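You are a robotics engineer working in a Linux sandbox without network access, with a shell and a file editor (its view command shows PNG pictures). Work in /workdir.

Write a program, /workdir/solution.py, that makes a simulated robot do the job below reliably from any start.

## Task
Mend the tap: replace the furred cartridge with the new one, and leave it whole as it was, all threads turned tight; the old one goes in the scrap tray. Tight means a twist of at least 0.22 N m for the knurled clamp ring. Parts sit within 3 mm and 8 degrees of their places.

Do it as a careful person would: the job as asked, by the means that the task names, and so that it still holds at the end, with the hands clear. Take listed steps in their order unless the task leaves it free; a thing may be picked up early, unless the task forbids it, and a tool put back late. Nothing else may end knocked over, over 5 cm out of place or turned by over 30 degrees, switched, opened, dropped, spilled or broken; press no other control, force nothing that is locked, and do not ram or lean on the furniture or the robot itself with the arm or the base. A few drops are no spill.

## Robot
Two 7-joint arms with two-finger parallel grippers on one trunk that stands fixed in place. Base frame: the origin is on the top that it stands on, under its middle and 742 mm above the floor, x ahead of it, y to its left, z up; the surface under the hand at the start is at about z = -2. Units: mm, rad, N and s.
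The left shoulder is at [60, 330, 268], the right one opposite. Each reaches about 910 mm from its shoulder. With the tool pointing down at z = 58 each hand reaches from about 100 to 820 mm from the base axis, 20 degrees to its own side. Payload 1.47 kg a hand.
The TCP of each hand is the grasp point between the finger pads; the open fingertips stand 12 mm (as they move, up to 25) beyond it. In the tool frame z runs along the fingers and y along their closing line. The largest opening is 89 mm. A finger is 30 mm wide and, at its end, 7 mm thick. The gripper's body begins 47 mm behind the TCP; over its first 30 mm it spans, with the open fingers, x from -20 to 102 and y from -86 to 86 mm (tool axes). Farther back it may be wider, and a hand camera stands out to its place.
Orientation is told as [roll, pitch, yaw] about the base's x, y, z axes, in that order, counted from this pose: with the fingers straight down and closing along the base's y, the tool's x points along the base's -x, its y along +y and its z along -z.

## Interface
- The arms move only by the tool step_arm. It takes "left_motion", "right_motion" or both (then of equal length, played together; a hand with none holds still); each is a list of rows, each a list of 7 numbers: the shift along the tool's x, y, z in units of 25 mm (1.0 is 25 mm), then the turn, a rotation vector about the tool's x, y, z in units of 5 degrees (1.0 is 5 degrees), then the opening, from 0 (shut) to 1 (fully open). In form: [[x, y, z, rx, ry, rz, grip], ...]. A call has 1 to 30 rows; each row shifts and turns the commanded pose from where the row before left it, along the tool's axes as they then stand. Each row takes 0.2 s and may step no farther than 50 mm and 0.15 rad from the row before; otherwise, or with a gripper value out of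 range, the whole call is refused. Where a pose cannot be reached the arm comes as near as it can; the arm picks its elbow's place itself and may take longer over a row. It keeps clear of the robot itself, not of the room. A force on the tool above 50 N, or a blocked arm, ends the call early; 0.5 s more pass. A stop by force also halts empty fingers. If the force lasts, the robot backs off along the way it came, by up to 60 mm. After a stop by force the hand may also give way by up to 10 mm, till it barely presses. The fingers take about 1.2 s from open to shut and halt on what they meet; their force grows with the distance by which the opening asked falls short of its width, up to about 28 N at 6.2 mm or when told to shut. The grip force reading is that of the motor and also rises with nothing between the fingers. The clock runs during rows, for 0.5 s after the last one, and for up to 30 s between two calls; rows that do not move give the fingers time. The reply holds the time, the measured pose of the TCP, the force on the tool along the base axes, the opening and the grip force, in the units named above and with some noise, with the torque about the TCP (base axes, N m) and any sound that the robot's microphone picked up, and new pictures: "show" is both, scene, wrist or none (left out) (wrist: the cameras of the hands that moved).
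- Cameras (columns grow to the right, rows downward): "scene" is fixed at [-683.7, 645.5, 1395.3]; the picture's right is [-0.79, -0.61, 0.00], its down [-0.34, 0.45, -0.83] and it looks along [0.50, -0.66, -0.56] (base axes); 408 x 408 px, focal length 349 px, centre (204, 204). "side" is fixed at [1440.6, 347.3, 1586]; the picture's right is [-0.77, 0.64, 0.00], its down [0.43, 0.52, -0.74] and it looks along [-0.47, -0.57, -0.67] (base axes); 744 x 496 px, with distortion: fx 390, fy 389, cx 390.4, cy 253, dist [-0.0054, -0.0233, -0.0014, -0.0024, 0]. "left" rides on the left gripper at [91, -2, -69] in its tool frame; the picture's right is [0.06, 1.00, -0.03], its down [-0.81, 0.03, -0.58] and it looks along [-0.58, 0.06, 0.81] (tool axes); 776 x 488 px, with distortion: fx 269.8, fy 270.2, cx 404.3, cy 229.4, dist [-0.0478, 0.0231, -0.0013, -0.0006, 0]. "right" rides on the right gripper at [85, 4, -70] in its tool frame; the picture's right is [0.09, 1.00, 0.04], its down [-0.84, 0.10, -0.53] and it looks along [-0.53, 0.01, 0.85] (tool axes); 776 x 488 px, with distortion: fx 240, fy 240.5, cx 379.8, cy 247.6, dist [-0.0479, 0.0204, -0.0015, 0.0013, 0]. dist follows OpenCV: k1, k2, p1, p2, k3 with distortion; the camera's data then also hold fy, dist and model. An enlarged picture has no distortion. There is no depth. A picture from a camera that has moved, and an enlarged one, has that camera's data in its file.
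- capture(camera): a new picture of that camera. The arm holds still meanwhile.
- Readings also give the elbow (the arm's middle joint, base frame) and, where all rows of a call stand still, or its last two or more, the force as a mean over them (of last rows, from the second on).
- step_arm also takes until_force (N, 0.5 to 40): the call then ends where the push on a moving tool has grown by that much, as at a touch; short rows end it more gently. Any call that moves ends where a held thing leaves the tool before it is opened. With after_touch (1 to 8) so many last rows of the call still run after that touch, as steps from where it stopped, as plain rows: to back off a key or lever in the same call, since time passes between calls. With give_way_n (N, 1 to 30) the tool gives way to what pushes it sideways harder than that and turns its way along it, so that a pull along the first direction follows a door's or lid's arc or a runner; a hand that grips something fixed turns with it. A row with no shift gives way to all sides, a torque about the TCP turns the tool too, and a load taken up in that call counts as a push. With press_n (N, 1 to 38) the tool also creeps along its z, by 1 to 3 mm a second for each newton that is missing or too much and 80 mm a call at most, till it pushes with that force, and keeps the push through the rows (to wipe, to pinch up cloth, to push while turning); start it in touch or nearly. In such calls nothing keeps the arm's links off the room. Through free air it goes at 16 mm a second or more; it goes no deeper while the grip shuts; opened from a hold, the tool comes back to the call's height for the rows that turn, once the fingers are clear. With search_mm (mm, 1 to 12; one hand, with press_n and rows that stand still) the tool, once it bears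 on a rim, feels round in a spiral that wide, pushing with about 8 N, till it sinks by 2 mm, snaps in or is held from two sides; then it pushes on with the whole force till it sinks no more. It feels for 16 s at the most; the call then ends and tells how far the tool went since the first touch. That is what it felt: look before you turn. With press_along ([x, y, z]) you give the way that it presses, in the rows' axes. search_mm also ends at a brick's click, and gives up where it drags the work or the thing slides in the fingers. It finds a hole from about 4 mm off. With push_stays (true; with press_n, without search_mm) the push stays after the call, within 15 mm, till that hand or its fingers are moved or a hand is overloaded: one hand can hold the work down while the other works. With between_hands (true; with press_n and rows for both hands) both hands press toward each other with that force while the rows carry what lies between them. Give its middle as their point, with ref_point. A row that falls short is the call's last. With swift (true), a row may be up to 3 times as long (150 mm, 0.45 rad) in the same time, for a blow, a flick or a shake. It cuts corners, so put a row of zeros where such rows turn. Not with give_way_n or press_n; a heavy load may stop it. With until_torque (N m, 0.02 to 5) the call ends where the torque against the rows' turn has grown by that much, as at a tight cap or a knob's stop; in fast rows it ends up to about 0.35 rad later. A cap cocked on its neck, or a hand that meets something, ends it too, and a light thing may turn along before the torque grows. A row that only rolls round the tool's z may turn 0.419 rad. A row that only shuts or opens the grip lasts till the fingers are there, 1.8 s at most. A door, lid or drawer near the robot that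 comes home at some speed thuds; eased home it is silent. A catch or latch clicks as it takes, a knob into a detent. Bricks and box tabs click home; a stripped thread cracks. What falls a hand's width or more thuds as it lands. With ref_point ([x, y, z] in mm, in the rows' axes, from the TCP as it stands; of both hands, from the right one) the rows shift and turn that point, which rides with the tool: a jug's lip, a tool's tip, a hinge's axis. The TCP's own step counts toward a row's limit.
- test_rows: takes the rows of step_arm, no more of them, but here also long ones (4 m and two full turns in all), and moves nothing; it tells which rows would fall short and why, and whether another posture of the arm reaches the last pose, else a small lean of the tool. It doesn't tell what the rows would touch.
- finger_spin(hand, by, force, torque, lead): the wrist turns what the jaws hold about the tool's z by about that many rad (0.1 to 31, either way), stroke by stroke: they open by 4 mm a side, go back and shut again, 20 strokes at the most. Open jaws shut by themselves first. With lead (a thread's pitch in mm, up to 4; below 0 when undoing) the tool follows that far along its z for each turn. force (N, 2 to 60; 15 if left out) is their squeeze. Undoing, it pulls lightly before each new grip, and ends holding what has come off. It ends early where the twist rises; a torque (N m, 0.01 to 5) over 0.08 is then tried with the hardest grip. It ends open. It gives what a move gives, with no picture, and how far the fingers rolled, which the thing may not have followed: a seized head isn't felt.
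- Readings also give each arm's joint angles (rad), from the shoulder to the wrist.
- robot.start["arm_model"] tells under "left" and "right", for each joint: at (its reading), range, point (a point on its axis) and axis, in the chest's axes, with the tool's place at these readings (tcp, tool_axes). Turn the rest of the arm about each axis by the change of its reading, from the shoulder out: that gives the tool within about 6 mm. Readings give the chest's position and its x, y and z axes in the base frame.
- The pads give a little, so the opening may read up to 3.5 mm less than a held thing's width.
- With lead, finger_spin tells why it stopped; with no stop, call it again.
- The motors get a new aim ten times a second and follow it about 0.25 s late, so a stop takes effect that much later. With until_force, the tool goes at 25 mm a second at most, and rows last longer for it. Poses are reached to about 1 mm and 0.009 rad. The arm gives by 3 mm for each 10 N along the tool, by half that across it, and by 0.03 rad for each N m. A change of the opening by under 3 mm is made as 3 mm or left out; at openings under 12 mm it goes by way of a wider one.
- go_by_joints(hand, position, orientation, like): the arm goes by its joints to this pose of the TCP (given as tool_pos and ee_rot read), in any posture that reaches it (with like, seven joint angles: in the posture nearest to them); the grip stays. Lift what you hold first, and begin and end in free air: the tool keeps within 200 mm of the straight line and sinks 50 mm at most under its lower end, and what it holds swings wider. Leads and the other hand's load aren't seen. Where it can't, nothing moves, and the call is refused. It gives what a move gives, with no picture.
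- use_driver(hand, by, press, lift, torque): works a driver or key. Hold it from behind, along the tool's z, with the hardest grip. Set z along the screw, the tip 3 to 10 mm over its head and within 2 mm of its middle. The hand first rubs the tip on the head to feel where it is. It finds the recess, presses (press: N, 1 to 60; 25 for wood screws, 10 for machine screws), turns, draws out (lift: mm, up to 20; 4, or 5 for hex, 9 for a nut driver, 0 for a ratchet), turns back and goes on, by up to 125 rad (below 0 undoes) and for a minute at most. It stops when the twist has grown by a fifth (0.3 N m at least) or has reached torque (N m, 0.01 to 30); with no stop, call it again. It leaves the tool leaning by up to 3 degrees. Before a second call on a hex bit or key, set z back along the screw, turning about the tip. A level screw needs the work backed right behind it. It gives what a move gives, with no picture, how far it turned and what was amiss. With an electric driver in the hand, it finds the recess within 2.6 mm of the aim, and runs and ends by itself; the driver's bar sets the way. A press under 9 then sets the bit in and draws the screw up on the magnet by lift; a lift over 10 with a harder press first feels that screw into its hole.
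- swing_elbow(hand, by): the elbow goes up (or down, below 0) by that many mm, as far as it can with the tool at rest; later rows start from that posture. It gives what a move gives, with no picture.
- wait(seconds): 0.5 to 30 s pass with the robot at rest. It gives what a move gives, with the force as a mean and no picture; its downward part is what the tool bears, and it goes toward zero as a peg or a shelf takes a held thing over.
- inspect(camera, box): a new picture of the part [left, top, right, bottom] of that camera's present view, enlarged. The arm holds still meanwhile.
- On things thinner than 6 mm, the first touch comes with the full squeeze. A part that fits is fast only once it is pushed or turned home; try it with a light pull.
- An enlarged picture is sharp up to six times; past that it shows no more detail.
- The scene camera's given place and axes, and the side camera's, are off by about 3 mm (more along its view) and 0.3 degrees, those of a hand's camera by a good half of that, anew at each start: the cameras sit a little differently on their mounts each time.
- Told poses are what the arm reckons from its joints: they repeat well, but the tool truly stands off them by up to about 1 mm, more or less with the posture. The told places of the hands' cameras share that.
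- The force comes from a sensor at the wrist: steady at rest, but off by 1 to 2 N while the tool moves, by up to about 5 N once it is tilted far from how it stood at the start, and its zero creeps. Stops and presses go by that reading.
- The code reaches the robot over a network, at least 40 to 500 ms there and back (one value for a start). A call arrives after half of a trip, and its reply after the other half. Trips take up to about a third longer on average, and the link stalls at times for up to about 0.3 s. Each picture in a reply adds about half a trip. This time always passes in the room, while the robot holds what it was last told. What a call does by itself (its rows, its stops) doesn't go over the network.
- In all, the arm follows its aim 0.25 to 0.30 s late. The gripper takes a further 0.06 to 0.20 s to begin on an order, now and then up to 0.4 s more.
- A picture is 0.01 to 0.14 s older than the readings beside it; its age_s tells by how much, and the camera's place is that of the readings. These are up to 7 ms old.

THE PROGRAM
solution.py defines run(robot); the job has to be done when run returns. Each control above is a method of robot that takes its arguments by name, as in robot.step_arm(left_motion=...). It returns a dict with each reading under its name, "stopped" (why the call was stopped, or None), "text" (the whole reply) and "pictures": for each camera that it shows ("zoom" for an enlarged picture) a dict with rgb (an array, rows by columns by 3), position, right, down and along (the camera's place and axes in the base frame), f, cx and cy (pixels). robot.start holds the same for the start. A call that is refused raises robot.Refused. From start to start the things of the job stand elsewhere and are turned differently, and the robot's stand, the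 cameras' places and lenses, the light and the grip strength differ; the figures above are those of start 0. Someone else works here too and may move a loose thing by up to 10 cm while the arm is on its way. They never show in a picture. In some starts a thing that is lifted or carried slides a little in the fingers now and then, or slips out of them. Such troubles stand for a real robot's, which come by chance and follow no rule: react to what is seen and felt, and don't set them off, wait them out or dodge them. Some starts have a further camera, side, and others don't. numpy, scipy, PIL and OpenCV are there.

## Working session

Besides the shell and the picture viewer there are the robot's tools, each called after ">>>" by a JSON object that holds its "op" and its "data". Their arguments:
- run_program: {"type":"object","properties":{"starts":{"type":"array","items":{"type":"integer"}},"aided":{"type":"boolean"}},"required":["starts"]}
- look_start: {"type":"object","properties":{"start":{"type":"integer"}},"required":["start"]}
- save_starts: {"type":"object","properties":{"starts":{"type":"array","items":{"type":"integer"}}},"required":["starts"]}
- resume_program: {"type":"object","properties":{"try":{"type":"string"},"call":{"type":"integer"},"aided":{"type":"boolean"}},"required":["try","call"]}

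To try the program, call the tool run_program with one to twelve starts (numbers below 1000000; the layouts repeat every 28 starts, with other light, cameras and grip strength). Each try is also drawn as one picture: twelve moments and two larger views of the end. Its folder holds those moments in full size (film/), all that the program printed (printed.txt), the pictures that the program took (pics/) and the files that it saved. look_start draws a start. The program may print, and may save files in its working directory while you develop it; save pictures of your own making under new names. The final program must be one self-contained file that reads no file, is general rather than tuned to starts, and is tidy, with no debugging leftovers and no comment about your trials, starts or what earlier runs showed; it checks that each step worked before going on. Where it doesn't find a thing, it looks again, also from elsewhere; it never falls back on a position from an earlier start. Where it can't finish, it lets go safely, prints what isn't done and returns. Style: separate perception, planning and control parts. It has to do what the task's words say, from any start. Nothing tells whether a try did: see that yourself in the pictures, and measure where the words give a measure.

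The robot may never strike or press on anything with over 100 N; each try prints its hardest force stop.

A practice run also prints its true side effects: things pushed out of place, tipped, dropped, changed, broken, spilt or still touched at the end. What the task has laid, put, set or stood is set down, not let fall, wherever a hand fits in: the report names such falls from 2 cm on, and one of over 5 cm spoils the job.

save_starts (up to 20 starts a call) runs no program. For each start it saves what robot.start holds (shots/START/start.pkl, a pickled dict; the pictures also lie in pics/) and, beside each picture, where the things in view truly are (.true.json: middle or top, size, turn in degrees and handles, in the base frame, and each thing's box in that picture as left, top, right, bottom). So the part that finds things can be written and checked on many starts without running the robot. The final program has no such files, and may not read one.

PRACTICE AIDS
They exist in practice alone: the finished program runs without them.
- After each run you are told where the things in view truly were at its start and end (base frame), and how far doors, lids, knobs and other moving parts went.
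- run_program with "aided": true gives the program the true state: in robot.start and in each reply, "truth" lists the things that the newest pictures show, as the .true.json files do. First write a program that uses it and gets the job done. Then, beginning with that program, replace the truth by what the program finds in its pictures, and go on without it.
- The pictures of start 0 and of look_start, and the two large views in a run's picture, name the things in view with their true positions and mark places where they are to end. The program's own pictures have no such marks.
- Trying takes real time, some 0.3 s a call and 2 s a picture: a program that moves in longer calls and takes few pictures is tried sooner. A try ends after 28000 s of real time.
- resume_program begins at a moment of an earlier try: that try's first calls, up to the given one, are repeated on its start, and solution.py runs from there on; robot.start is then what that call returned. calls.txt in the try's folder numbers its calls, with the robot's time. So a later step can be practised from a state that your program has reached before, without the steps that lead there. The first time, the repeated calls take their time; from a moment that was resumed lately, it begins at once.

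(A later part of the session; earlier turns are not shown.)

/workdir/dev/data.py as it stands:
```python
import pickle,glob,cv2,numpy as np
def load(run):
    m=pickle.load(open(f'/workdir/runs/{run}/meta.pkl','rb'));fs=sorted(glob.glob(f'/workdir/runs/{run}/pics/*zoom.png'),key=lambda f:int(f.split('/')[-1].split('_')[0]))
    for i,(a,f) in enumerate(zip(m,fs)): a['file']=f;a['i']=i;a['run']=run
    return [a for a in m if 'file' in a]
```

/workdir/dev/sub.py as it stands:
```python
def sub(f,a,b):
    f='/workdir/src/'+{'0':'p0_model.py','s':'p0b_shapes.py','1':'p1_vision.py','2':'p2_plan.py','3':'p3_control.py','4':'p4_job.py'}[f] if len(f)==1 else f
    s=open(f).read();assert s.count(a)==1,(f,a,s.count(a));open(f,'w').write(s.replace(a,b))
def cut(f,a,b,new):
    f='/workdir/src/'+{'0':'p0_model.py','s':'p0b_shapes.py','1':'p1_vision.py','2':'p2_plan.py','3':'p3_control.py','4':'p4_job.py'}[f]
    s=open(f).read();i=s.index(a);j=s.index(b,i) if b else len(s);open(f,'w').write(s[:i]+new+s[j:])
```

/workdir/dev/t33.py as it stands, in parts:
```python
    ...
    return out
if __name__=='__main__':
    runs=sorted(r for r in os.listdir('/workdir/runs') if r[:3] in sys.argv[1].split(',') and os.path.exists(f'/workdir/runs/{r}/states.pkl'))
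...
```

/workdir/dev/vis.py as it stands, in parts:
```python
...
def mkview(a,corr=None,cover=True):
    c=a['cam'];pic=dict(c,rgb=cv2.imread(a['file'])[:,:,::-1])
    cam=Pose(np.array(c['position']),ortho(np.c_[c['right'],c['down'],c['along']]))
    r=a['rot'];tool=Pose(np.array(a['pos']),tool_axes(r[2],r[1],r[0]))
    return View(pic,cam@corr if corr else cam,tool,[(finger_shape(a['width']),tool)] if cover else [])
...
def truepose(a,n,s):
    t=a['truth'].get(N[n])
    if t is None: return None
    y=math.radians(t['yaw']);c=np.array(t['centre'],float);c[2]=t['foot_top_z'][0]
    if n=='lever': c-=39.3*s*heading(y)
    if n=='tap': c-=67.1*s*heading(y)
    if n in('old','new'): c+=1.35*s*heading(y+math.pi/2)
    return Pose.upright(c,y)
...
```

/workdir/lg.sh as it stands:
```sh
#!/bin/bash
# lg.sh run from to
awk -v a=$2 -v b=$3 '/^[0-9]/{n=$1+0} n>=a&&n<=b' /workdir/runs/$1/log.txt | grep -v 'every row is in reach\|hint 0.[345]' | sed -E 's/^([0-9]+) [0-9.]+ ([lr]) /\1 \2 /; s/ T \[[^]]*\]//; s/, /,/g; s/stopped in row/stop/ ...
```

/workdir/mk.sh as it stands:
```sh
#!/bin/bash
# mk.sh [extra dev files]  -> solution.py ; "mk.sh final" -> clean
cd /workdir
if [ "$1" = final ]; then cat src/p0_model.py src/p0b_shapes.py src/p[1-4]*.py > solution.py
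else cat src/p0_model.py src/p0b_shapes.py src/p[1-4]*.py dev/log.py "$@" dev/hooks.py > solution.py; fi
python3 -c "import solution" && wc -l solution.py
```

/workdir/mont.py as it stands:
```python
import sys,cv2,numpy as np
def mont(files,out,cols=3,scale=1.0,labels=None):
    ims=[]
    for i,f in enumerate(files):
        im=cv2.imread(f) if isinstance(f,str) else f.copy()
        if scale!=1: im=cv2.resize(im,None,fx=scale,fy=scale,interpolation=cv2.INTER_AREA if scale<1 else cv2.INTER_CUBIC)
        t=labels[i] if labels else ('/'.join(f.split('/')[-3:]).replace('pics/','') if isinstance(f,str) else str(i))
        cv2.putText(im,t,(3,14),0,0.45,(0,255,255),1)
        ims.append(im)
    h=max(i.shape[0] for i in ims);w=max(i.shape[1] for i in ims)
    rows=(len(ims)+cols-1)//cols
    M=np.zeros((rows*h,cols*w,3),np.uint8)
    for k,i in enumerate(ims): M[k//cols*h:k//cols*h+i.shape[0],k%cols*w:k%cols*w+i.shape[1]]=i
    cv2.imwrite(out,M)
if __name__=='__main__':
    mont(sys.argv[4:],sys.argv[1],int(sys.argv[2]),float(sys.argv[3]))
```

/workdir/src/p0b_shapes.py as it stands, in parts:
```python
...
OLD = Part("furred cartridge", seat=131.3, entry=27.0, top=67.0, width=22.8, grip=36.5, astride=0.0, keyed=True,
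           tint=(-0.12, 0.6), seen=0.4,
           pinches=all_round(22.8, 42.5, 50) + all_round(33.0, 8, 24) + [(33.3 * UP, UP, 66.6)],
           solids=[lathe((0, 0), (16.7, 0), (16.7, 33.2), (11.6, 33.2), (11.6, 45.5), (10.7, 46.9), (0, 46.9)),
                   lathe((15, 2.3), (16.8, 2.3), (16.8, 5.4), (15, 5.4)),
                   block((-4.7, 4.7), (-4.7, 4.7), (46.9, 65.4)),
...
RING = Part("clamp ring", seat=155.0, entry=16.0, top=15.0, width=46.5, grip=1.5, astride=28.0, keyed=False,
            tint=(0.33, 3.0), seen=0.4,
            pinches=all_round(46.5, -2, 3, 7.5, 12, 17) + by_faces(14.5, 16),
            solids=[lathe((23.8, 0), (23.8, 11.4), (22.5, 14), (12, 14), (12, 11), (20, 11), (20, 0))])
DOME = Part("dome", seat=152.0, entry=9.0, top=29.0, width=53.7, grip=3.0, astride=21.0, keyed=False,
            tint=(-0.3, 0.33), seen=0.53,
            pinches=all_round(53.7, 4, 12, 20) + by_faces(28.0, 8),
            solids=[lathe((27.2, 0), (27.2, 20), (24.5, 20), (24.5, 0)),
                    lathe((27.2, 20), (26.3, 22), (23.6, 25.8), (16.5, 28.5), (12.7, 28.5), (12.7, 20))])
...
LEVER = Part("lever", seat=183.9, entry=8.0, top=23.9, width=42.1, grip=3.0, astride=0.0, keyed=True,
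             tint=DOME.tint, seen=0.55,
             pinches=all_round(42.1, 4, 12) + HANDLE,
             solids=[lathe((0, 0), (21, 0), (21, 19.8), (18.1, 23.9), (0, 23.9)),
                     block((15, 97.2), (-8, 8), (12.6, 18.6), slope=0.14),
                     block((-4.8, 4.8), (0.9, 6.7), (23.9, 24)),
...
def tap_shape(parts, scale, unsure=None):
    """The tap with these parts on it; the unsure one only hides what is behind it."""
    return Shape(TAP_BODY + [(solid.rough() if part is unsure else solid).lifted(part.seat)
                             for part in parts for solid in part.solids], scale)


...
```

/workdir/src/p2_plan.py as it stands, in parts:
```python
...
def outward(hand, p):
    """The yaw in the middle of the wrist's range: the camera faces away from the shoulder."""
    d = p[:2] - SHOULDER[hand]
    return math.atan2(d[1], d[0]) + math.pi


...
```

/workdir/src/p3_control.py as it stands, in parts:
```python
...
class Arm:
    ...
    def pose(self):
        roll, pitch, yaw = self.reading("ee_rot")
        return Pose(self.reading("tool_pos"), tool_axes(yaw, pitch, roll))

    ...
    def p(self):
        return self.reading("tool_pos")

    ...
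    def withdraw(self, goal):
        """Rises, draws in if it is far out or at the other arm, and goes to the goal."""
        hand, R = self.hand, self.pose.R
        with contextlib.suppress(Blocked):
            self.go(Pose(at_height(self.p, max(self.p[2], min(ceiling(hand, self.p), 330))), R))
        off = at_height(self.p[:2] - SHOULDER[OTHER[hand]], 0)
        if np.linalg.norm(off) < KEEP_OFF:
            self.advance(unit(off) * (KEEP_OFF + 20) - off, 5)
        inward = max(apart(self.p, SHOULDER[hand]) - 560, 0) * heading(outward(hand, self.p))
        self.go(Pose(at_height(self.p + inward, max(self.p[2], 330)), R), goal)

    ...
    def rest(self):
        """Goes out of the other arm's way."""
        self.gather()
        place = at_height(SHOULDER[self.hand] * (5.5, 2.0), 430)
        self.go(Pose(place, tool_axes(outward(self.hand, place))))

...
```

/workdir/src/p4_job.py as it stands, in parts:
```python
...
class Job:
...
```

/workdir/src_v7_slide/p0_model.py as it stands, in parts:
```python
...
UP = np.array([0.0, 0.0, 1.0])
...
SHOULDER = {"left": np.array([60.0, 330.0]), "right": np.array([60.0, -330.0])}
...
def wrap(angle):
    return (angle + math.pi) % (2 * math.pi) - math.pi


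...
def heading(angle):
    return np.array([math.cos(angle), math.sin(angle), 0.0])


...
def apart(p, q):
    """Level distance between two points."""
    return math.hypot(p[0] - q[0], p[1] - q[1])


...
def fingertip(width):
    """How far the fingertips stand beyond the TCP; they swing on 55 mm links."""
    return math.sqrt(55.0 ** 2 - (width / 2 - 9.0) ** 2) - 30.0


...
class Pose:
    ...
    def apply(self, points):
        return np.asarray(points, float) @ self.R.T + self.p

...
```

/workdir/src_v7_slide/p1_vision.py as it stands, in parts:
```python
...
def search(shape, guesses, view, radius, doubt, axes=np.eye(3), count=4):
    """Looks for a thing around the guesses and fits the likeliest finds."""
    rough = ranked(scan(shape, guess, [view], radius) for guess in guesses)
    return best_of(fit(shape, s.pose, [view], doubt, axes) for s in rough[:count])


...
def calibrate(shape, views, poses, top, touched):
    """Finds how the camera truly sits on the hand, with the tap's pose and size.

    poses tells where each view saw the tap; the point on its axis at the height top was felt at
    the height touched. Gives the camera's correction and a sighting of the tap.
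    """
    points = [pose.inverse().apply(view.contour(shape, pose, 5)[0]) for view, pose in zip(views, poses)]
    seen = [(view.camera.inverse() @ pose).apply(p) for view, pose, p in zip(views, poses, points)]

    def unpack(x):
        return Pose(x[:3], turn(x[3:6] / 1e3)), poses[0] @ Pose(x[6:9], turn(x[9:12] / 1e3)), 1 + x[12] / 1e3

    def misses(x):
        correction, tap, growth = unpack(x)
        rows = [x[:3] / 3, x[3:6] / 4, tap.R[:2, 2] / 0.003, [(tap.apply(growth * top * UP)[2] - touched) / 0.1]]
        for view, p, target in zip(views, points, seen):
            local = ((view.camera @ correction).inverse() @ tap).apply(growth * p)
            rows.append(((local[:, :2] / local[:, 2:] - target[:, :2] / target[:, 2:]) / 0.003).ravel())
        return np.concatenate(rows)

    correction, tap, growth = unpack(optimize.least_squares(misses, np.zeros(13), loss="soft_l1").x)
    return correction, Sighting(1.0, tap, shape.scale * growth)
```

```bash
cd /workdir && cat > dev/t36.py <<'E'
from vis import *
import re,time
import scipy.optimize as so
def data(run):
    m=load(run);L=open(f'/workdir/runs/{run}/log.txt').read()
    sec=L[L.index('> measure_tap'):L.index('# corr')]
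    pics=[int(x) for x in re.findall(r'PIC (\d+)',sec)][-6:]
    s=float(re.findall(r'see_tap .* s ([\d.]+)',sec)[-1])
    rows=[l for l in sec.split('\n') if re.match(r'\d+ [\d.]+ [lr] ',l)]
    z=eval(re.search(r'\[.*?\]',rows[-2])[0])[2]-fingertip(0)
    shape=tap_shape([OLD,RING,DOME,LEVER],s);views=[mkview(m[i]) for i in pics]
    g=next(p for a in m if (p:=truepose(a,'tap',s)))
    poses=[search(shape,[g],v,10,(4,4,4,.002,.002,.05)).pose for v in views]
    return shape,views,poses,(LEVER.seat+LEVER.top)*s,z
if __name__=='__main__':
    d=data('051_start386');ls=so.least_squares
    class O:
        pass
    optimize=O
    import vis;vis.optimize=O
    for mode in ('soft','lin','both'):
        def f(fun,x,**k):
            if mode=='both': x=ls(fun,x).x
            r=ls(fun,x,loss='linear' if mode=='lin' else 'soft_l1');info.append((r.nfev,r.status,round(r.cost,1)));return r
        O.least_squares=staticmethod(f)
        for dz in np.arange(-0.5,0.6,0.1) if mode=='soft' else (-.5,0,.5,3):
            info=[];c,t=calibrate(*d[:4],d[4]+dz)
            print(mode,round(dz,1),info,c.p.round(2),(Rotation.from_matrix(c.R).as_rotvec()*1e3).round(1),round(t.scale,3))
E
cd dev && python3 t36.py
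```

```text
soft -0.5 [(23, 2, np.float64(52.5))] [-2.23 -1.   -0.81] [  3.2   8.5 -12.9] 0.99
soft -0.4 [(24, 2, np.float64(52.5))] [-2.23 -0.95 -0.89] [  3.2   8.5 -12.9] 0.99
soft -0.3 [(19, 2, np.float64(52.5))] [-2.22 -0.89 -0.98] [  3.2   8.5 -12.9] 0.99
soft -0.2 [(17, 2, np.float64(52.5))] [-2.22 -0.84 -1.06] [  3.2   8.5 -12.9] 0.99
soft -0.1 [(17, 2, np.float64(52.5))] [-2.22 -0.78 -1.14] [  3.2   8.5 -12.9] 0.99
soft -0.0 [(23, 2, np.float64(52.4))] [-2.22 -0.73 -1.23] [  3.2   8.5 -12.9] 0.99
soft 0.1 [(20, 2, np.float64(52.4))] [-2.21 -0.68 -1.31] [  3.2   8.5 -12.9] 0.99
soft 0.2 [(25, 3, np.float64(52.4))] [-2.21 -0.62 -1.39] [  3.2   8.5 -12.9] 0.99
soft 0.3 [(23, 2, np.float64(52.4))] [-2.21 -0.57 -1.48] [  3.2   8.5 -12.9] 0.99
soft 0.4 [(23, 2, np.float64(52.4))] [-2.21 -0.51 -1.56] [  3.2   8.5 -12.9] 0.99
soft 0.5 [(22, 2, np.float64(52.4))] [-2.2  -0.46 -1.64] [  3.2   8.5 -12.9] 0.99
lin -0.5 [(11, 2, np.float64(57.2))] [-1.48 -1.04 -0.81] [ 3.1  3.9 -5.5] 0.99
lin 0 [(8, 2, np.float64(57.1))] [-1.47 -0.77 -1.23] [ 3.1  3.9 -5.5] 0.99
lin 0.5 [(9, 2, np.float64(57.1))] [-1.46 -0.5  -1.65] [ 3.1  3.9 -5.5] 0.99
lin 3 [(9, 2, np.float64(57.1))] [-1.39  0.85 -3.73] [ 3.1  3.9 -5.5] 0.99
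both -0.5 [(5, 2, np.float64(52.5))] [-2.23 -1.   -0.81] [  3.2   8.5 -12.9] 0.99
both 0 [(5, 2, np.float64(52.4))] [-2.22 -0.73 -1.23] [  3.2   8.5 -12.9] 0.99
both 0.5 [(5, 2, np.float64(52.4))] [-2.2  -0.46 -1.64] [  3.2   8.5 -12.9] 0.99
both 3 [(6, 2, np.float64(52.4))] [-2.14  0.89 -3.75] [  3.3   8.5 -12.9] 0.99
```

```bash
cd /workdir && python3 - <<'E'
import sys;sys.path.insert(0,'dev')
from sub import *
sub('1','''    the height touched. Gives the camera's correction and a sighting of the tap.
''','''    the height touched. A turn of the camera about the upright would look like one of the tap, so
    none is allowed. Gives the camera's correction and a sighting of the tap.
''')
sub('1','''        rows = [x[:3] / 3, x[3:6] / 4, tap.R[:2, 2] / 0.003, [(tap.apply(growth * top * UP)[2] - touched) / 0.1]]
''','''        rows = [x[:3] / 3, x[3:6] / 4, [views[0].camera.R[2] @ x[3:6] / 0.2], tap.R[:2, 2] / 0.003,
                [(tap.apply(growth * top * UP)[2] - touched) / 0.1]]
''')
sub('3','''        """Rises, draws in if it is far out or at the other arm, and goes to the goal."""''','''        """Rises, gets away from either shoulder or in from far out, and goes to the goal."""''')
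sub('3','''        inward = max(apart(self.p, SHOULDER[hand]) - 560, 0) * heading(outward(hand, self.p))
''','''        reach = apart(self.p, SHOULDER[hand])
        inward = (reach - np.clip(reach, 260, 560)) * heading(outward(hand, self.p))
''')
E
cat > dev/t37.py <<'E'
from t36 import *
import os
for run in ['051_start386','046_start386','051_start380','051_start381','051_start390','051_start391','051_start392','051_start393','051_start394','045_start372','045_start375']:
    d=data(run);c,t=calibrate(*d);old=pickle.load(open(f'/workdir/runs/{run}/cal.pkl','rb'))
    tr=next(p for a in load(run) if (p:=truepose(a,'tap',t.scale)))
    print(run,c.p.round(2),(Rotation.from_matrix(c.R).as_rotvec()*1e3).round(1),'| old',old['p'].round(2),(Rotation.from_matrix(old['R']).as_rotvec()*1e3).round(1),'err',(t.pose.p-tr.p).round(1),round(math.degrees(wrap(t.pose.yaw-tr.yaw)),1))
E
cd dev && python3 t37.py; cd ..; cat > /tmp/r388.py <<'E'

def dev_run(robot):
    robot.start['pictures']={h:robot.r.capture(camera=h)['pictures'][h] for h in SHOULDER}
    Job(robot).arms['right'].rest();print('free')
E
./mk.sh /tmp/r388.py
```

```text
051_start386 [-0.86 -0.85 -1.29] [2.8 0.3 0.2] | old [-3.4  -0.64 -1.36] [  3.5  16.  -26.2] err [-0.7  0.3 -0.4] 0.4
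046_start386 [-0.81 -0.71 -1.47] [ 3.  -0.1  0. ] | old [-1.03 -0.77 -1.71] [ 2.7  1.4 -3.6] err [-0.7  0.2 -0.9] 0.4
051_start380 [2.59 1.13 4.71] [ 0.2 -0.5 -0.3] | old [2.58 1.14 4.72] [ 0.2 -0.4 -0.5] err [-0.4  0.2 -0.1] 0.5
051_start381 [ 0.26  0.68 -1.42] [ 5.4 -0.5 -0.2] | old [ 0.17  0.71 -1.38] [ 5.5 -0.  -1.1] err [-0.7 -0.8 -0.8] -0.3
051_start390 [ 0.77  1.09 -1.52] [ 0.4 -0.2 -0.1] | old [ 1.03  1.08 -1.59] [ 0.3 -1.7  2.1] err [-0.8 -1.5  0.1] 0.4
051_start391 [-0.67  0.15  4.51] [ 1.4 -0.4 -0.3] | old [-0.68  0.14  4.5 ] [ 1.3 -0.4 -0.4] err [-0.3  0.4 -0.1] 0.2
051_start392 [ 0.28  1.58 -1.99] [2.9 1.4 0.7] | old [ 0.31  1.58 -1.98] [2.8 1.2 1. ] err [-0.7 -0.6 -0.1] -0.3
051_start393 [-0.47 -0.59  3.32] [-0.6  0.5  0.4] | old [-0.5  -0.6   3.31] [-0.7  0.7  0.2] err [-0.6  0.7  0.2] 0.3
051_start394 [ 0.13  0.23 -1.78] [3.3 0.5 0.2] | old [ 0.23  0.26 -1.68] [3.5 0.1 0.3] err [-0.6  0.1 -0.6] 0.4
045_start372 [ 1.06 -1.58 -1.81] [2.2 2.3 1.6] | old [ 1.22 -1.59 -1.8 ] [2.2 1.3 3.1] err [ 0.2  1.2 -0.2] 0.4
045_start375 [ 0.36 -0.2   1.62] [ 3.3 -2.1 -1.3] | old [ 0.46 -0.19  1.62] [ 3.4 -2.6 -0.4] err [ 1.5 -0.5 -0.2] -0.4
2089 solution.py
```

>>> {"op": "resume_program", "data": {"try": "051_start388", "call": 269, "aided": true}}

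```text
start 388: the program ran to its end; ended at 678 s after 7 calls; force stops 0; side effects: none; picture: runs/052_start388/film.png
truly, at the start (base frame, mm): mixer tap middle [185.0, -143.0, 77.0], turned -95.0 degrees; new cartridge middle [288.0, 192.0, 40.0], turned -100.0 degrees; tap dome middle [190.0, -76.0, 162.0], turned -95.0 degrees; tap lever middle [187.0, -115.0, 196.0], turned -95.0 degrees; scrap tray top [333.0, 360.0, -2.0], turned -101.0 degrees; tap leaflet middle [628.0, -193.0, 127.0], turned -94.0 degrees
truly, at the end (base frame, mm): mixer tap middle [184.0, -143.0, 77.0], turned -95.0 degrees; new cartridge middle [288.0, 192.0, 40.0], turned -100.0 degrees; knurled clamp ring middle [131.0, -201.0, 62.0], turned -148.0 degrees; tap dome middle [383.0, 16.0, 9.0], turned -90.0 degrees; tap lever middle [398.0, -167.0, 11.0], turned -68.0 degrees; furred cartridge middle [189.0, -76.0, 161.0], turned -95.0 degrees; scrap tray top [333.0, 360.0, -2.0], turned -101.0 degrees
[5] free
[5] real 9 cpu 0
```

```bash
cd /workdir && ./lg.sh 051_start394 234 302 200 | grep -A9 "> close_on" | grep -v "^# [!>] [pl]" | cut -c1-200; grep "PIC.*see_close clamp" runs/051_start394/log.txt; for s in 388 392 393 381; do echo $s; grep -B14 "did not reach" runs/051_start$s/log.txt | grep "> close_on\|until_force': 7" | sed 's/ T \[[^]]*\]//' | cut -c1-150; done
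```

```text
# > close_on clamp ring right 1.12 w46 pitch 11 room 22.0 way [0.77 0.64 0.1 ]
247 r 3 [378.2,-90.9,91.1] [0.2,-11.6,-140.6] F [0.3,1.0,0.3] w 67.7 0.0 el 552 j0.3,0.1,0.3  
248 r 3 [377.0,-90.5,91.1] [0.0,-11.1,-140.6] F [0.5,0.7,0.2] w 67.7 0.0 el 553 j0.3,0.1,0.3  
249 r 15 [337.6,-123.5,87.1] [0.0,-11.1,-140.6] F [0.6,0.5,0.1] w 67.7 0.0 el 562 j0.3,-0.0,0.3 {'until_force': 7} stop 13 (right hand): ; the commanded pose now lies on the row's line,as far along as
250 r 3 [337.6,-123.4,87.2] [0.0,-11.1,-140.6] F [0.5,0.3,0.1] w 67.7 0.0 el 561 j0.3,-0.0,0.3  
251 r 6 [377.6,-90.4,90.8] [0.0,-11.2,-140.1] F [0.3,0.5,0.3] w 67.7 0.0 el 553 j0.3,0.1,0.3  
# ! close_on clamp ring 0.78
# PRINT Trying again: the jaws did not reach the clamp ring
--
# > close_on clamp ring right 1.23 w46 pitch 23 room 22.0 way [0.77 0.64 0.1 ]
264 r 3 [376.6,-91.0,90.3] [0.4,-22.8,-140.6] F [0.3,0.5,0.2] w 67.7 0.1 el 535 j0.3,0.3,0.3  
265 r 15 [333.3,-126.5,85.2] [0.5,-22.3,-140.9] F [0.4,0.8,-0.3] w 67.7 0.0 el 554 j0.3,0.1,0.3 {'until_force': 7} stop 14 (right hand): ; the commanded pose now lies on the row's line,as far along as
266 r 3 [333.3,-126.6,85.1] [0.5,-22.3,-140.8] F [0.4,0.9,-0.2] w 67.7 0.1 el 554 j0.3,0.1,0.3  
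267 r 6 [376.8,-91.2,90.5] [0.0,-22.6,-140.2] F [0.5,1.4,-0.1] w 67.7 0.1 el 537 j0.3,0.3,0.3  
# ! close_on clamp ring 0.72
# PRINT Trying again: the jaws did not reach the clamp ring
268 r 3 [376.7,-91.4,90.4] [0.0,-22.6,-140.2] F [0.3,1.1,-0.3] w 88.4 0.1 el 537 j0.3,0.3,0.3  
--
# > close_on clamp ring right 1.22 w46 pitch 23 room 22.0 way [0.77 0.63 0.1 ]
280 r 3 [373.4,-94.4,90.4] [-0.3,-22.4,-139.8] F [0.5,1.4,-0.1] w 67.7 0.1 el 539 j0.3,0.3,0.3  
281 r 15 [331.0,-130.8,85.3] [-0.2,-22.1,-140.2] F [0.3,1.3,0.0] w 67.7 0.0 el 555 j0.3,0.1,0.3 {'until_force': 7} stop 14 (right hand): ; the commanded pose now lies on the row's line,as far along as
282 r 3 [331.1,-130.8,85.4] [-0.2,-22.1,-140.2] F [0.2,1.2,-0.2] w 67.7 0.0 el 555 j0.3,0.1,0.3  
283 r 6 [373.3,-94.1,90.2] [-0.1,-22.6,-140.2] F [0.1,1.6,-0.1] w 67.7 0.1 el 538 j0.3,0.3,0.3  
# ! close_on clamp ring 0.73
# PRINT Trying again: the jaws did not reach the clamp ring
284 r 3 [373.4,-94.2,90.0] [-0.1,-22.6,-140.3] F [0.3,1.4,0.0] w 88.4 0.0 el 538 j0.3,0.3,0.3  
--
# > close_on clamp ring right 1.45 w46 pitch 34 room 22.0 way [0.77 0.63 0.1 ]
296 r 3 [371.5,-95.3,89.1] [0.2,-33.8,-140.3] F [0.8,2.0,0.6] w 67.7 0.1 el 515 j0.4,0.4,0.3  
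297 r 3 [371.0,-96.2,89.0] [0.2,-33.8,-140.8] F [0.8,1.8,0.1] w 67.7 0.1 el 515 j0.4,0.4,0.3  
298 r 3 [371.1,-96.1,89.9] [-0.1,-33.8,-140.3] F [0.7,2.1,0.2] w 67.7 0.1 el 515 j0.4,0.4,0.3  
299 r 16 [324.8,-134.1,83.5] [0.0,-33.7,-140.5] F [1.3,2.0,0.2] w 67.7 0.0 el 538 j0.3,0.3,0.3 {'until_force': 7} stop 15 (right hand): ; the commanded pose now lies on the row's line,as far along as 
300 r 3 [325.0,-134.0,83.6] [0.0,-33.6,-140.5] F [1.2,1.9,0.3] w 67.7 0.1 el 539 j0.3,0.3,0.3  
301 r 7 [371.7,-95.9,88.8] [0.0,-33.6,-140.5] F [0.9,1.7,0.1] w 67.7 0.0 el 516 j0.4,0.4,0.3  
# ! close_on clamp ring 0.75
# PRINT FAILED clamp ring the jaws did not reach the clamp ring
244 PIC 29 right see_close clamp ring rt 1258
246 PIC 30 right see_close clamp ring rt 1260
261 PIC 32 right see_close clamp ring rt 1354
263 PIC 33 right see_close clamp ring rt 1356
277 PIC 35 right see_close clamp ring rt 1576
279 PIC 36 right see_close clamp ring rt 1578
293 PIC 38 right see_close clamp ring rt 1795
295 PIC 39 right see_close clamp ring rt 1796
388
# > close_on dome right 7.25 w54 pitch 0 room 22.0 way [-0.  0.  1.]
148 365.2 r 14 [147.0, -143.8, 132.9] [-0.1, -0.1, -140.1] F [-0.9, -0.2, 1.6] w 76.0 0.1 el 458 j0.7,-1.0,0.5 {'until_force': 7} stopped in row 5 (ri
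# > close_on dome right 7.28 w54 pitch 0 room 22.0 way [-0.  0.  1.]
167 419.4 r 14 [146.9, -143.7, 132.5] [-0.1, 0.4, -162.2] F [0.1, 0.0, 0.3] w 76.0 0.0 el 454 j0.7,-1.0,0.5 {'until_force': 7} stopped in row 5 (right
392
# > close_on furred cartridge left 1.04 w33 pitch 0 room 22.0 way [ 0.72 -0.69  0.13]
404 1182.4 l 14 [303.8, -212.0, 100.8] [0.4, 0.2, 136.7] F [1.1, -0.3, 0.8] w 54.5 0.1 el 487 j0.8,0.6,0.4 {'until_force': 7} stopped in row 13 (left 
393
# > close_on lever right 5.47 w20 pitch 22 room 22.0 way [0.39 0.03 0.92]
102 248.8 r 14 [368.2, -323.6, 119.3] [21.4, -0.1, 95.0] F [5.6, -0.2, -3.5] w 42.0 0.0 el 563 j-0.4,-0.1,0.4 {'until_force': 7} stopped in row 12 (ri
# > close_on lever right 6.01 w20 pitch 22 room 22.0 way [0.37 0.03 0.93]
122 301.7 r 14 [372.4, -325.8, 113.5] [-21.5, -0.1, -85.5] F [3.2, -0.2, -2.5] w 42.0 0.2 el 563 j0.3,-0.1,-0.3 {'until_force': 7} stopped in row 13 (
# > close_on lever right 6.18 w20 pitch 31 room 22.0 way [0.37 0.03 0.93]
139 351.0 r 15 [370.7, -316.1, 133.1] [23.4, 21.1, 103.3] F [3.6, -0.4, 0.0] w 42.8 0.0 el 562 j-0.4,-0.1,0.7 {'until_force': 7} stopped in row 9 (rig
# > close_on lever right 6.18 w20 pitch 31 room 22.0 way [0.37 0.03 0.93]
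156 402.6 r 15 [369.9, -330.3, 126.2] [23.4, -20.8, 86.1] F [4.3, -0.7, -0.9] w 42.4 0.0 el 561 j-0.4,-0.0,0.2 {'until_force': 7} stopped in row 11 (r
381
# > close_on lever right 2.76 w19 pitch 39 room 9 way [-0.03 -0.99  0.14]
216 588.8 r 15 [294.9, -321.7, 92.4] [-21.8, -49.7, 107.9] F [0.8, 1.4, 1.3] w 28.1 0.0 el 565 j-0.9,-0.2,0.2 {'until_force': 7} stopped in row 14 (ri
```

```bash
cd /workdir && ls && wc -l src/* && cat mk.sh && grep -n "def close_on" -A48 src/p3_control.py
```

```text
dev
lg.sh
lst.py
m.png
mk.sh
mont.py
pics
pics.py
pr.sh
runs
shots
solution.py
src
src_v1
src_v2
src_v3
src_v4
src_v5
src_v6
src_v7_slide
start0
v
  101 src/p0_model.py
  195 src/p0b_shapes.py
  348 src/p1_vision.py
  418 src/p2_plan.py
  315 src/p3_control.py
  619 src/p4_job.py
 1996 total
#!/bin/bash
# mk.sh [extra dev files]  -> solution.py ; "mk.sh final" -> clean
cd /workdir
if [ "$1" = final ]; then cat src/p0_model.py src/p0b_shapes.py src/p[1-4]*.py > solution.py
else cat src/p0_model.py src/p0b_shapes.py src/p[1-4]*.py dev/log.py "$@" dev/hooks.py > solution.py; fi
python3 -c "import solution" && wc -l solution.py
```

```bash
cd /workdir && cat src/p4_job.py | sed -n 1,330p
```

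```text
# ======================================================================================
# The job
# ======================================================================================

TIGHT = 0.4         # the twist that the ring is given
THREAD_RISE = 0.4   # mm for each rad
SURVEYS = (((330, 420, 0.2), (440, 250, 0.3), (330, 80, 0.2)),
           ((250, 600, 0.2), (480, 450, 0.4), (500, 100, 0.4)))


class Job:
    def __init__(self, robot):
        readings = dict(robot.start)
        self.robot = robot
        self.arms = {hand: Arm(robot, hand, readings) for hand in SHOULDER}
        self.arm = None         # the arm at work; the other one rests
        self.fitter = None      # the hand that works on the tap
        self.scene = None
        self.held = None        # the part in the hand
        self.hold = None        # its pose in the tool's axes

    def steps(self):
        return [("find the tap, the tray and the new cartridge", self.survey),
                ("measure the tap", self.measure_tap),
                *((f"take the {part.name} off", partial(self.take_off, part)) for part in (LEVER, DOME, RING)),
                ("put the furred cartridge in the scrap tray", self.scrap),
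                *((f"fit the {part.name}", partial(self.put_on, part)) for part in (NEW, RING, DOME, LEVER))]

    def attempt(self, step, tries=8):
        if self.scene:
            self.scene.refused.clear()
        for left in reversed(range(tries)):
            try:
                return step()
            except (Trouble, self.robot.Refused) as trouble:
                if not left or isinstance(trouble, Lost):
                    raise
                print(f"Trying again: {trouble}")
                with contextlib.suppress(Trouble, self.robot.Refused):
                    self.let_go()
                with contextlib.suppress(Trouble, self.robot.Refused):
                    if isinstance(trouble, Blocked) and self.arm:
                        self.arm.rest()

    def let_go(self):
        """Frees the hand after a step that went wrong: what it holds stays on the tap or is set down."""
        if self.arm is None or self.scene is None:
            return
        with contextlib.suppress(Trouble, self.robot.Refused):
            if self.held and self.arm.held_width and self.held not in self.scene.fitted:
                self.park()
        if self.held and self.held not in self.scene.fitted:
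            if apart(self.arm.p, self.scene.tap.p) < 40:
                self.scene.fitted.append(self.held)
            else:
                self.lose(self.held)
            with contextlib.suppress(Trouble):
                if self.arm.held_width:
                    self.arm.lower(self.scene.table, 4)
        self.release()

    def lose(self, part):
        """Notes that a part lies somewhere under the hand, any way up."""
        self.scene.loose[part] = Pose.upright(at_height(self.arm.p, self.scene.table))
        self.scene.astray.add(part)

    # ---- getting about

    def use(self, hand):
        if self.arm not in (None, self.arms[hand]):
            self.arm.rest()
        self.arm = self.arms[hand]
        return self.arm

    @contextlib.contextmanager
    def trying(self, tool, arm=None):
        """Notes a pose if things go wrong on the way to it or there, so that another one is chosen next."""
        try:
            yield
        except Trouble as trouble:
            if not isinstance(trouble, Dropped):
                self.scene.refused.append(((arm or self.arm).hand, tool))
            raise

    def travel(self, goal, then=None, width=None):
        """Goes over all things to the goal, provided that the arm gets there and on to the next pose."""
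        arm = self.arm
        if arm.wound(goal.p) and apart(arm.p, goal.p) > 130:
            arm.gather()
        load = self.hold.apply(self.scene.shape(self.held).points[::10]) if self.held else np.empty((0, 3))
        way = Planner(self.scene).route(arm.hand, arm.pose, goal, load)
        with self.trying(then or goal):
            if not arm.reaches(way + [then or goal]):
                raise Unreachable("the arm does not reach a pose")
            arm.go(*way, mm=30.0 if self.held else 45.0, width=width)
            if arm.p[2] > goal.p[2] + 3 and arm.lower(goal.p[2], 5.0, mm=5.0):
                raise Trouble("the hand met something on its way down")

    def over_tap(self, height, yaw):
        return Pose(self.scene.tap.apply(height * self.scene.scale * UP), tool_axes(yaw))

    def sweep(self):
        return Planner(self.scene).sweep(self.fitter)[1:]

    # ---- looking

    def survey(self):
        """Looks over the table with both hands' cameras."""
        def stations(hand, places):
            return [Pose(np.array([x, math.copysign(y, SHOULDER[hand][1]), 520]), tool_axes(math.pi, pitch))
                    for x, y, pitch in places]

        for arm in sorted(self.arms.values(), key=lambda arm: -abs(arm.p[1])):
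            arm.go(stations(arm.hand, SURVEYS[0])[0], width=Arm.FULL_OPENING)
            arm.swing_elbow(150)
        views, parts = [], [OLD, RING, DOME, LEVER]
        for places in SURVEYS:
            for hand in SHOULDER:
                arm = self.use(hand)
                for station in stations(hand, places):
                    arm.go(station)
                    views.append(arm.look(station.apply((-70, 0, 430)), 325))
            top = table_top(views, 0.0)
            tap, tray, new = find_tap(views, top, parts), find_tray(views, top, 0), find_new_cartridge(views, top, 0)
            if tap and tray and new is not None:
                table = tap.pose.p[2]
                loose = {NEW: Pose.upright(at_height(new, table + STAND_SEAT * tap.scale))}
                self.scene = Scene(table_top(views, table), tap.pose, tap.scale, tray.lifted(table), new, parts, loose)
                return
        raise Trouble("not all things were seen")

    def measure_tap(self):
        """Measures the tap and the camera's mount together, from views all round the tap and a touch on it."""
        scene = self.scene
        self.fitter = Planner(scene, NEW).fitter()
        arm, top = self.use(self.fitter), LEVER.seat + LEVER.top
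        self.travel(self.over_tap(top + 150, np.mean(self.sweep())), width=Arm.FULL_OPENING)
        self.see_tap(depth=4.0)
        low, high = self.sweep()
        views, poses = [], []
        for yaw, height in zip(np.linspace(low, high, 3).repeat(2), (150, 60, 60, 150, 150, 60)):
            arm.go(self.over_tap(top + height, yaw))
            arm.wait(0.5)
            views.append(self.see_tap(depth=4.0))
            poses.append(scene.tap)
        if max(apart(a.p, b.p) for a, b in zip(poses, poses[1:])) > 12:
            raise Trouble("the tap moved while it was measured")
        touched = self.press_top(LEVER, 3.0)
        correction, tap = calibrate(tap_shape(scene.fitted, scene.scale), views, poses, top * scene.scale, touched)
        arm.correction = arm.correction @ correction
        scene.tap, scene.scale = tap.pose, tap.scale

    def look(self, point, radius):
        cover = [(self.scene.shape(self.held), self.arm.pose @ self.hold)] if self.held else []
        return self.arm.look(point, radius, cover)

    def see_tap(self, depth=0.15, unsure=None):
        """Brings the tap's pose up to date from where the hand is; gives the view."""
        scene = self.scene
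        shape = tap_shape(scene.fitted, scene.scale, unsure)
        for radius, reach, turns in ((65, 10, 0 if self.held else 1), (250, 130, 10), (65, 15, 2)):
            view = self.look(scene.tap.apply(NECK_TOP * scene.scale * UP), radius)
            guesses = [Pose.upright(scene.tap.p, scene.tap.yaw + 0.04 * i) for i in range(-turns, turns + 1)]
            found = search(shape, guesses, view, reach, (4, 4, depth, 0.002, 0.002, 0.05 * (turns > 0)))
            if found.score > 0.4:
                scene.tap = found.pose if depth > 1 else Pose(at_height(found.pose.p, scene.table), found.pose.R)
                if reach < 20:
                    return view
        raise Trouble("the tap is not where it stood")

    def see_on_tap(self, part):
        """The pose of a part that should be the top one on the tap, or None."""
        scene, view = self.scene, self.see_tap(unsure=part)
        view.cover.append((tap_shape(scene.fitted[:-1], scene.scale), scene.tap))
        doubt = (0.5, 0.5, 2, 0, 0, 0.03 * part.keyed)
        found = best_of(fit(scene.shape(part), scene.seat(part).lifted(lift), [view], doubt)
                        for lift in np.arange(0, part.entry, 4))
        return found.pose if found.score > 0.4 else None

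    def see_held(self):
        """Brings the pose of the part in the hand up to date."""
        shape = self.scene.shape(self.held)
        view = self.arm.look((self.arm.pose @ self.hold).apply(self.held.top / 2 * UP), 50)
        pose, axes, keyed = view.tool @ self.hold, view.tool.R, self.held.keyed
        found = fit(shape, pose, [view], (1, 0.2, 0.2, 0.002, 0.004, 0.03 * keyed), axes, spread=1.0)
        guesses = [view.tool @ Pose(z * UP, turn((0, pitch, 0))) @ self.hold
                   for z in (-4, 0, 4, 8) for pitch in np.arange(-4, 5) * 0.12]
        slid = search(shape, guesses, view, 12, (3, 1, 3, 0.01, 0.1, 0.1 * keyed), axes)
        found = slid if slid.score > found.score + 0.04 else found
        if found.score < 0.4:
            raise Trouble(f"the {self.held.name} is not seen in the hand")
        self.hold = view.tool.inverse() @ found.pose

    def look_down(self, p, radius, beside=None):
        """A view of p from high up."""
        if not 130 < apart(p, SHOULDER[self.arm.hand]) < 630 or apart(p, SHOULDER[OTHER[self.arm.hand]]) < KEEP_OFF:
            self.use(min(SHOULDER, key=lambda hand: apart(p, SHOULDER[hand])))
        for _ in range(3):
            with contextlib.suppress(Unreachable):
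                self.travel(Planner(self.scene).lookout(self.arm.hand, p, beside), width=Arm.FULL_OPENING)
                return self.look(p, radius)
            self.arm.rest()
        raise Unreachable("the hand can't look at a place")

    def see_loose(self, part):
        """Looks for a part where it was last, turned any way about the upright."""
        shape, pose = self.scene.shape(part), self.scene.loose[part]
        view = self.look_down(pose.apply(shape.points.mean(axis=0)), 90)
        turns = np.arange(72) * math.pi / 36 if part.keyed else [0]
        guesses = [Pose(pose.p, turn(yaw * UP) @ pose.R) for yaw in turns]
        found = search(shape, guesses, view, 20, (4, 4, 2, 0.02, 0.02, 0.1 * part.keyed), count=12)
        return found.pose if found.score > part.seen else None

    def see_fallen(self, part, *spots):
        """Looks from two places for a part that rests any way up near one of the spots, one over the other."""
        look = partial(self.look_down, np.mean(spots, axis=0) + 15 * UP, 115 if part is LEVER else 75)
        views = [look(), look(self.arm.pose)]
        for view in views:
            view.cover += self.scene.bodies(part)
        finds = (search_any_way_up(part, self.scene.scale, spot, views, 36, 8) for spot in spots)
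        return best_of(found for found in finds if self.scene.has_room(part, found.pose))

    def hints(self, part, centre):
        """Spots round a centre where a wide view shows something like the part, the likeliest first."""
        scene, planner = self.scene, Planner(self.scene, part)
        view = self.look_down(at_height(centre, scene.table), 220)
        view.cover += scene.bodies(part)
        hints = []
        for spot in planner.resting_spots(centre):
            found = search_any_way_up(part, scene.scale, spot, [view], 45, 2)
            hints.append((found.score, at_height(found.pose.apply(part.top / 3 * UP), spot[2])))
        view.cover += scene.holders()
        for found in patches([view], scene.top, scene.table + 12, oddness, (36, 36), 12):
            hints.append((0.3 + 2.8 * found.score, at_height(found.pose.p, scene.table)))
        hints.sort(key=lambda hint: -hint[0])
        return [spot for score, spot in hints if score > 0.47 and planner.border[cells(spot)] > 30][:8]

    def hunt(self, part):
        """Searches for a part, outward from where it was last: on the table, on the plate and on the tap.

        If it is nowhere seen plainly, a close likeness will do.
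        """
        scene, checked, best = self.scene, [], best_of([])
        levels = (0, STAND_SEAT * scene.scale) if part is NEW else (0,)
        for centre in Planner(scene, part).search_points(scene.loose[part].p):
            piles = []
            with contextlib.suppress(Unreachable):
                piles = [[spot + z * UP for z in levels] for spot in self.hints(part, centre)]
            piles.insert(1, [scene.seat(part).p + z * UP for z in range(-22, 40, 8)])
            for spots in piles:
                if all(np.linalg.norm(spots[0] - other) > 20 for other in checked):
                    checked.append(spots[0])
                    with contextlib.suppress(Unreachable):
                        best = best_of([best, self.see_fallen(part, *spots)])
                    if best.score > part.seen:
                        return best.pose
        if best.score < 0.85 * part.seen:
            raise Lost(f"the {part.name} was not found")
        return best.pose

    def find(self, part):
        scene = self.scene
        pose = None if part in scene.astray else self.see_loose(part)
        scene.loose[part] = pose or self.hunt(part)
        scene.astray.discard(part)
        return scene.loose[part]

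    def see_tray(self, view):
        """Brings the tray's pose up to date; gives how far it has moved."""
        before, tray = self.scene.tray, find_tray([view], self.scene.top, self.scene.table)
        if not tray:
            raise Trouble("the tray is not where it stood")
        self.scene.tray = tray
        return apart(before.p, tray.p)

    # ---- taking and setting down

    def close_on(self, part, pose, grasp):
        """From just before a part, goes on round it and grips it; or comes back if that fails."""
        arm, tool, width = self.arm, pose @ grasp.tool, self.arm.width
        before = tool.shifted((arm.p - tool.p) @ grasp.way_out * grasp.way_out)
        with self.trying(tool):
            arm.settle(before)
            there = arm.advance((tool.p - arm.p) @ grasp.way_out * grasp.way_out, 7) < 4
            taken = arm.pose.inverse() @ pose
            if not (there and arm.grip(grasp.width)):
                arm.set_jaws(width)
                arm.go(before, mm=10.0)
                raise Trouble(f"the jaws did not {'get' if there else 'reach'} the {part.name}")
        self.held, self.hold = part, Pose(taken.p - (0, taken.apply(grasp.tool.p)[1], 0), grasp.tool.R.T)
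        arm.bear(0)

    def see_close(self, part, pose):
        """The pose of a loose part just before the hand, provided that it lies still where it was seen."""
        shape = self.scene.shape(part)
        for shift in (10, 2):
            self.arm.wait(0.5)
            view = self.look(pose.apply(part.top / 2 * UP), 55)
            view.cover += self.scene.bodies(part)
            found = search(shape, [pose], view, 10, (4, 4, 3, 0.005, 0.005, 0.03 * part.keyed), pose.R)
            if found.score < 0.4 or apart(found.pose.p, pose.p) > shift:
                raise Trouble(f"the {part.name} is not seen where it was")
            pose = found.pose if found.pose.tilt > 0.06 else Pose.upright(found.pose.p, found.pose.yaw)
        return self.scene.grounded(part, pose, view.camera.p)

    def pick(self, part, grasp):
        """Takes up a loose part."""
        arm, pose = self.use(grasp.hand), self.scene.loose[part]
        tool = pose @ grasp.tool
        self.travel(tool.shifted(RUN_UP * grasp.way_out), tool, grasp.width + grasp.room)
        with self.trying(tool):
            pose = self.see_close(part, pose)
        self.close_on(part, pose, grasp)
        del self.scene.loose[part]
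        arm.nudge(min(20 / grasp.way_out[2], RUN_UP) * grasp.way_out, mm=6.0)

    def hand_over(self):
        """Passes a part that is held from below to the other hand, which takes it from its top."""
        part, giver = self.held, self.arm
        give, grasp = Planner(self.scene).meeting(part, self.hold, giver.hand)
        self.travel(give)
        self.see_held()
        pose, hold = giver.pose @ self.hold, self.hold
        self.arm, self.held, idle = self.arms[grasp.hand], None, giver
        try:
            self.travel((pose @ grasp.tool).backed(170), pose @ grasp.tool, grasp.width + JAW_ROOM)
            self.arm.go((pose @ grasp.tool).backed(50), mm=20.0)
            self.close_on(part, pose, grasp)
```

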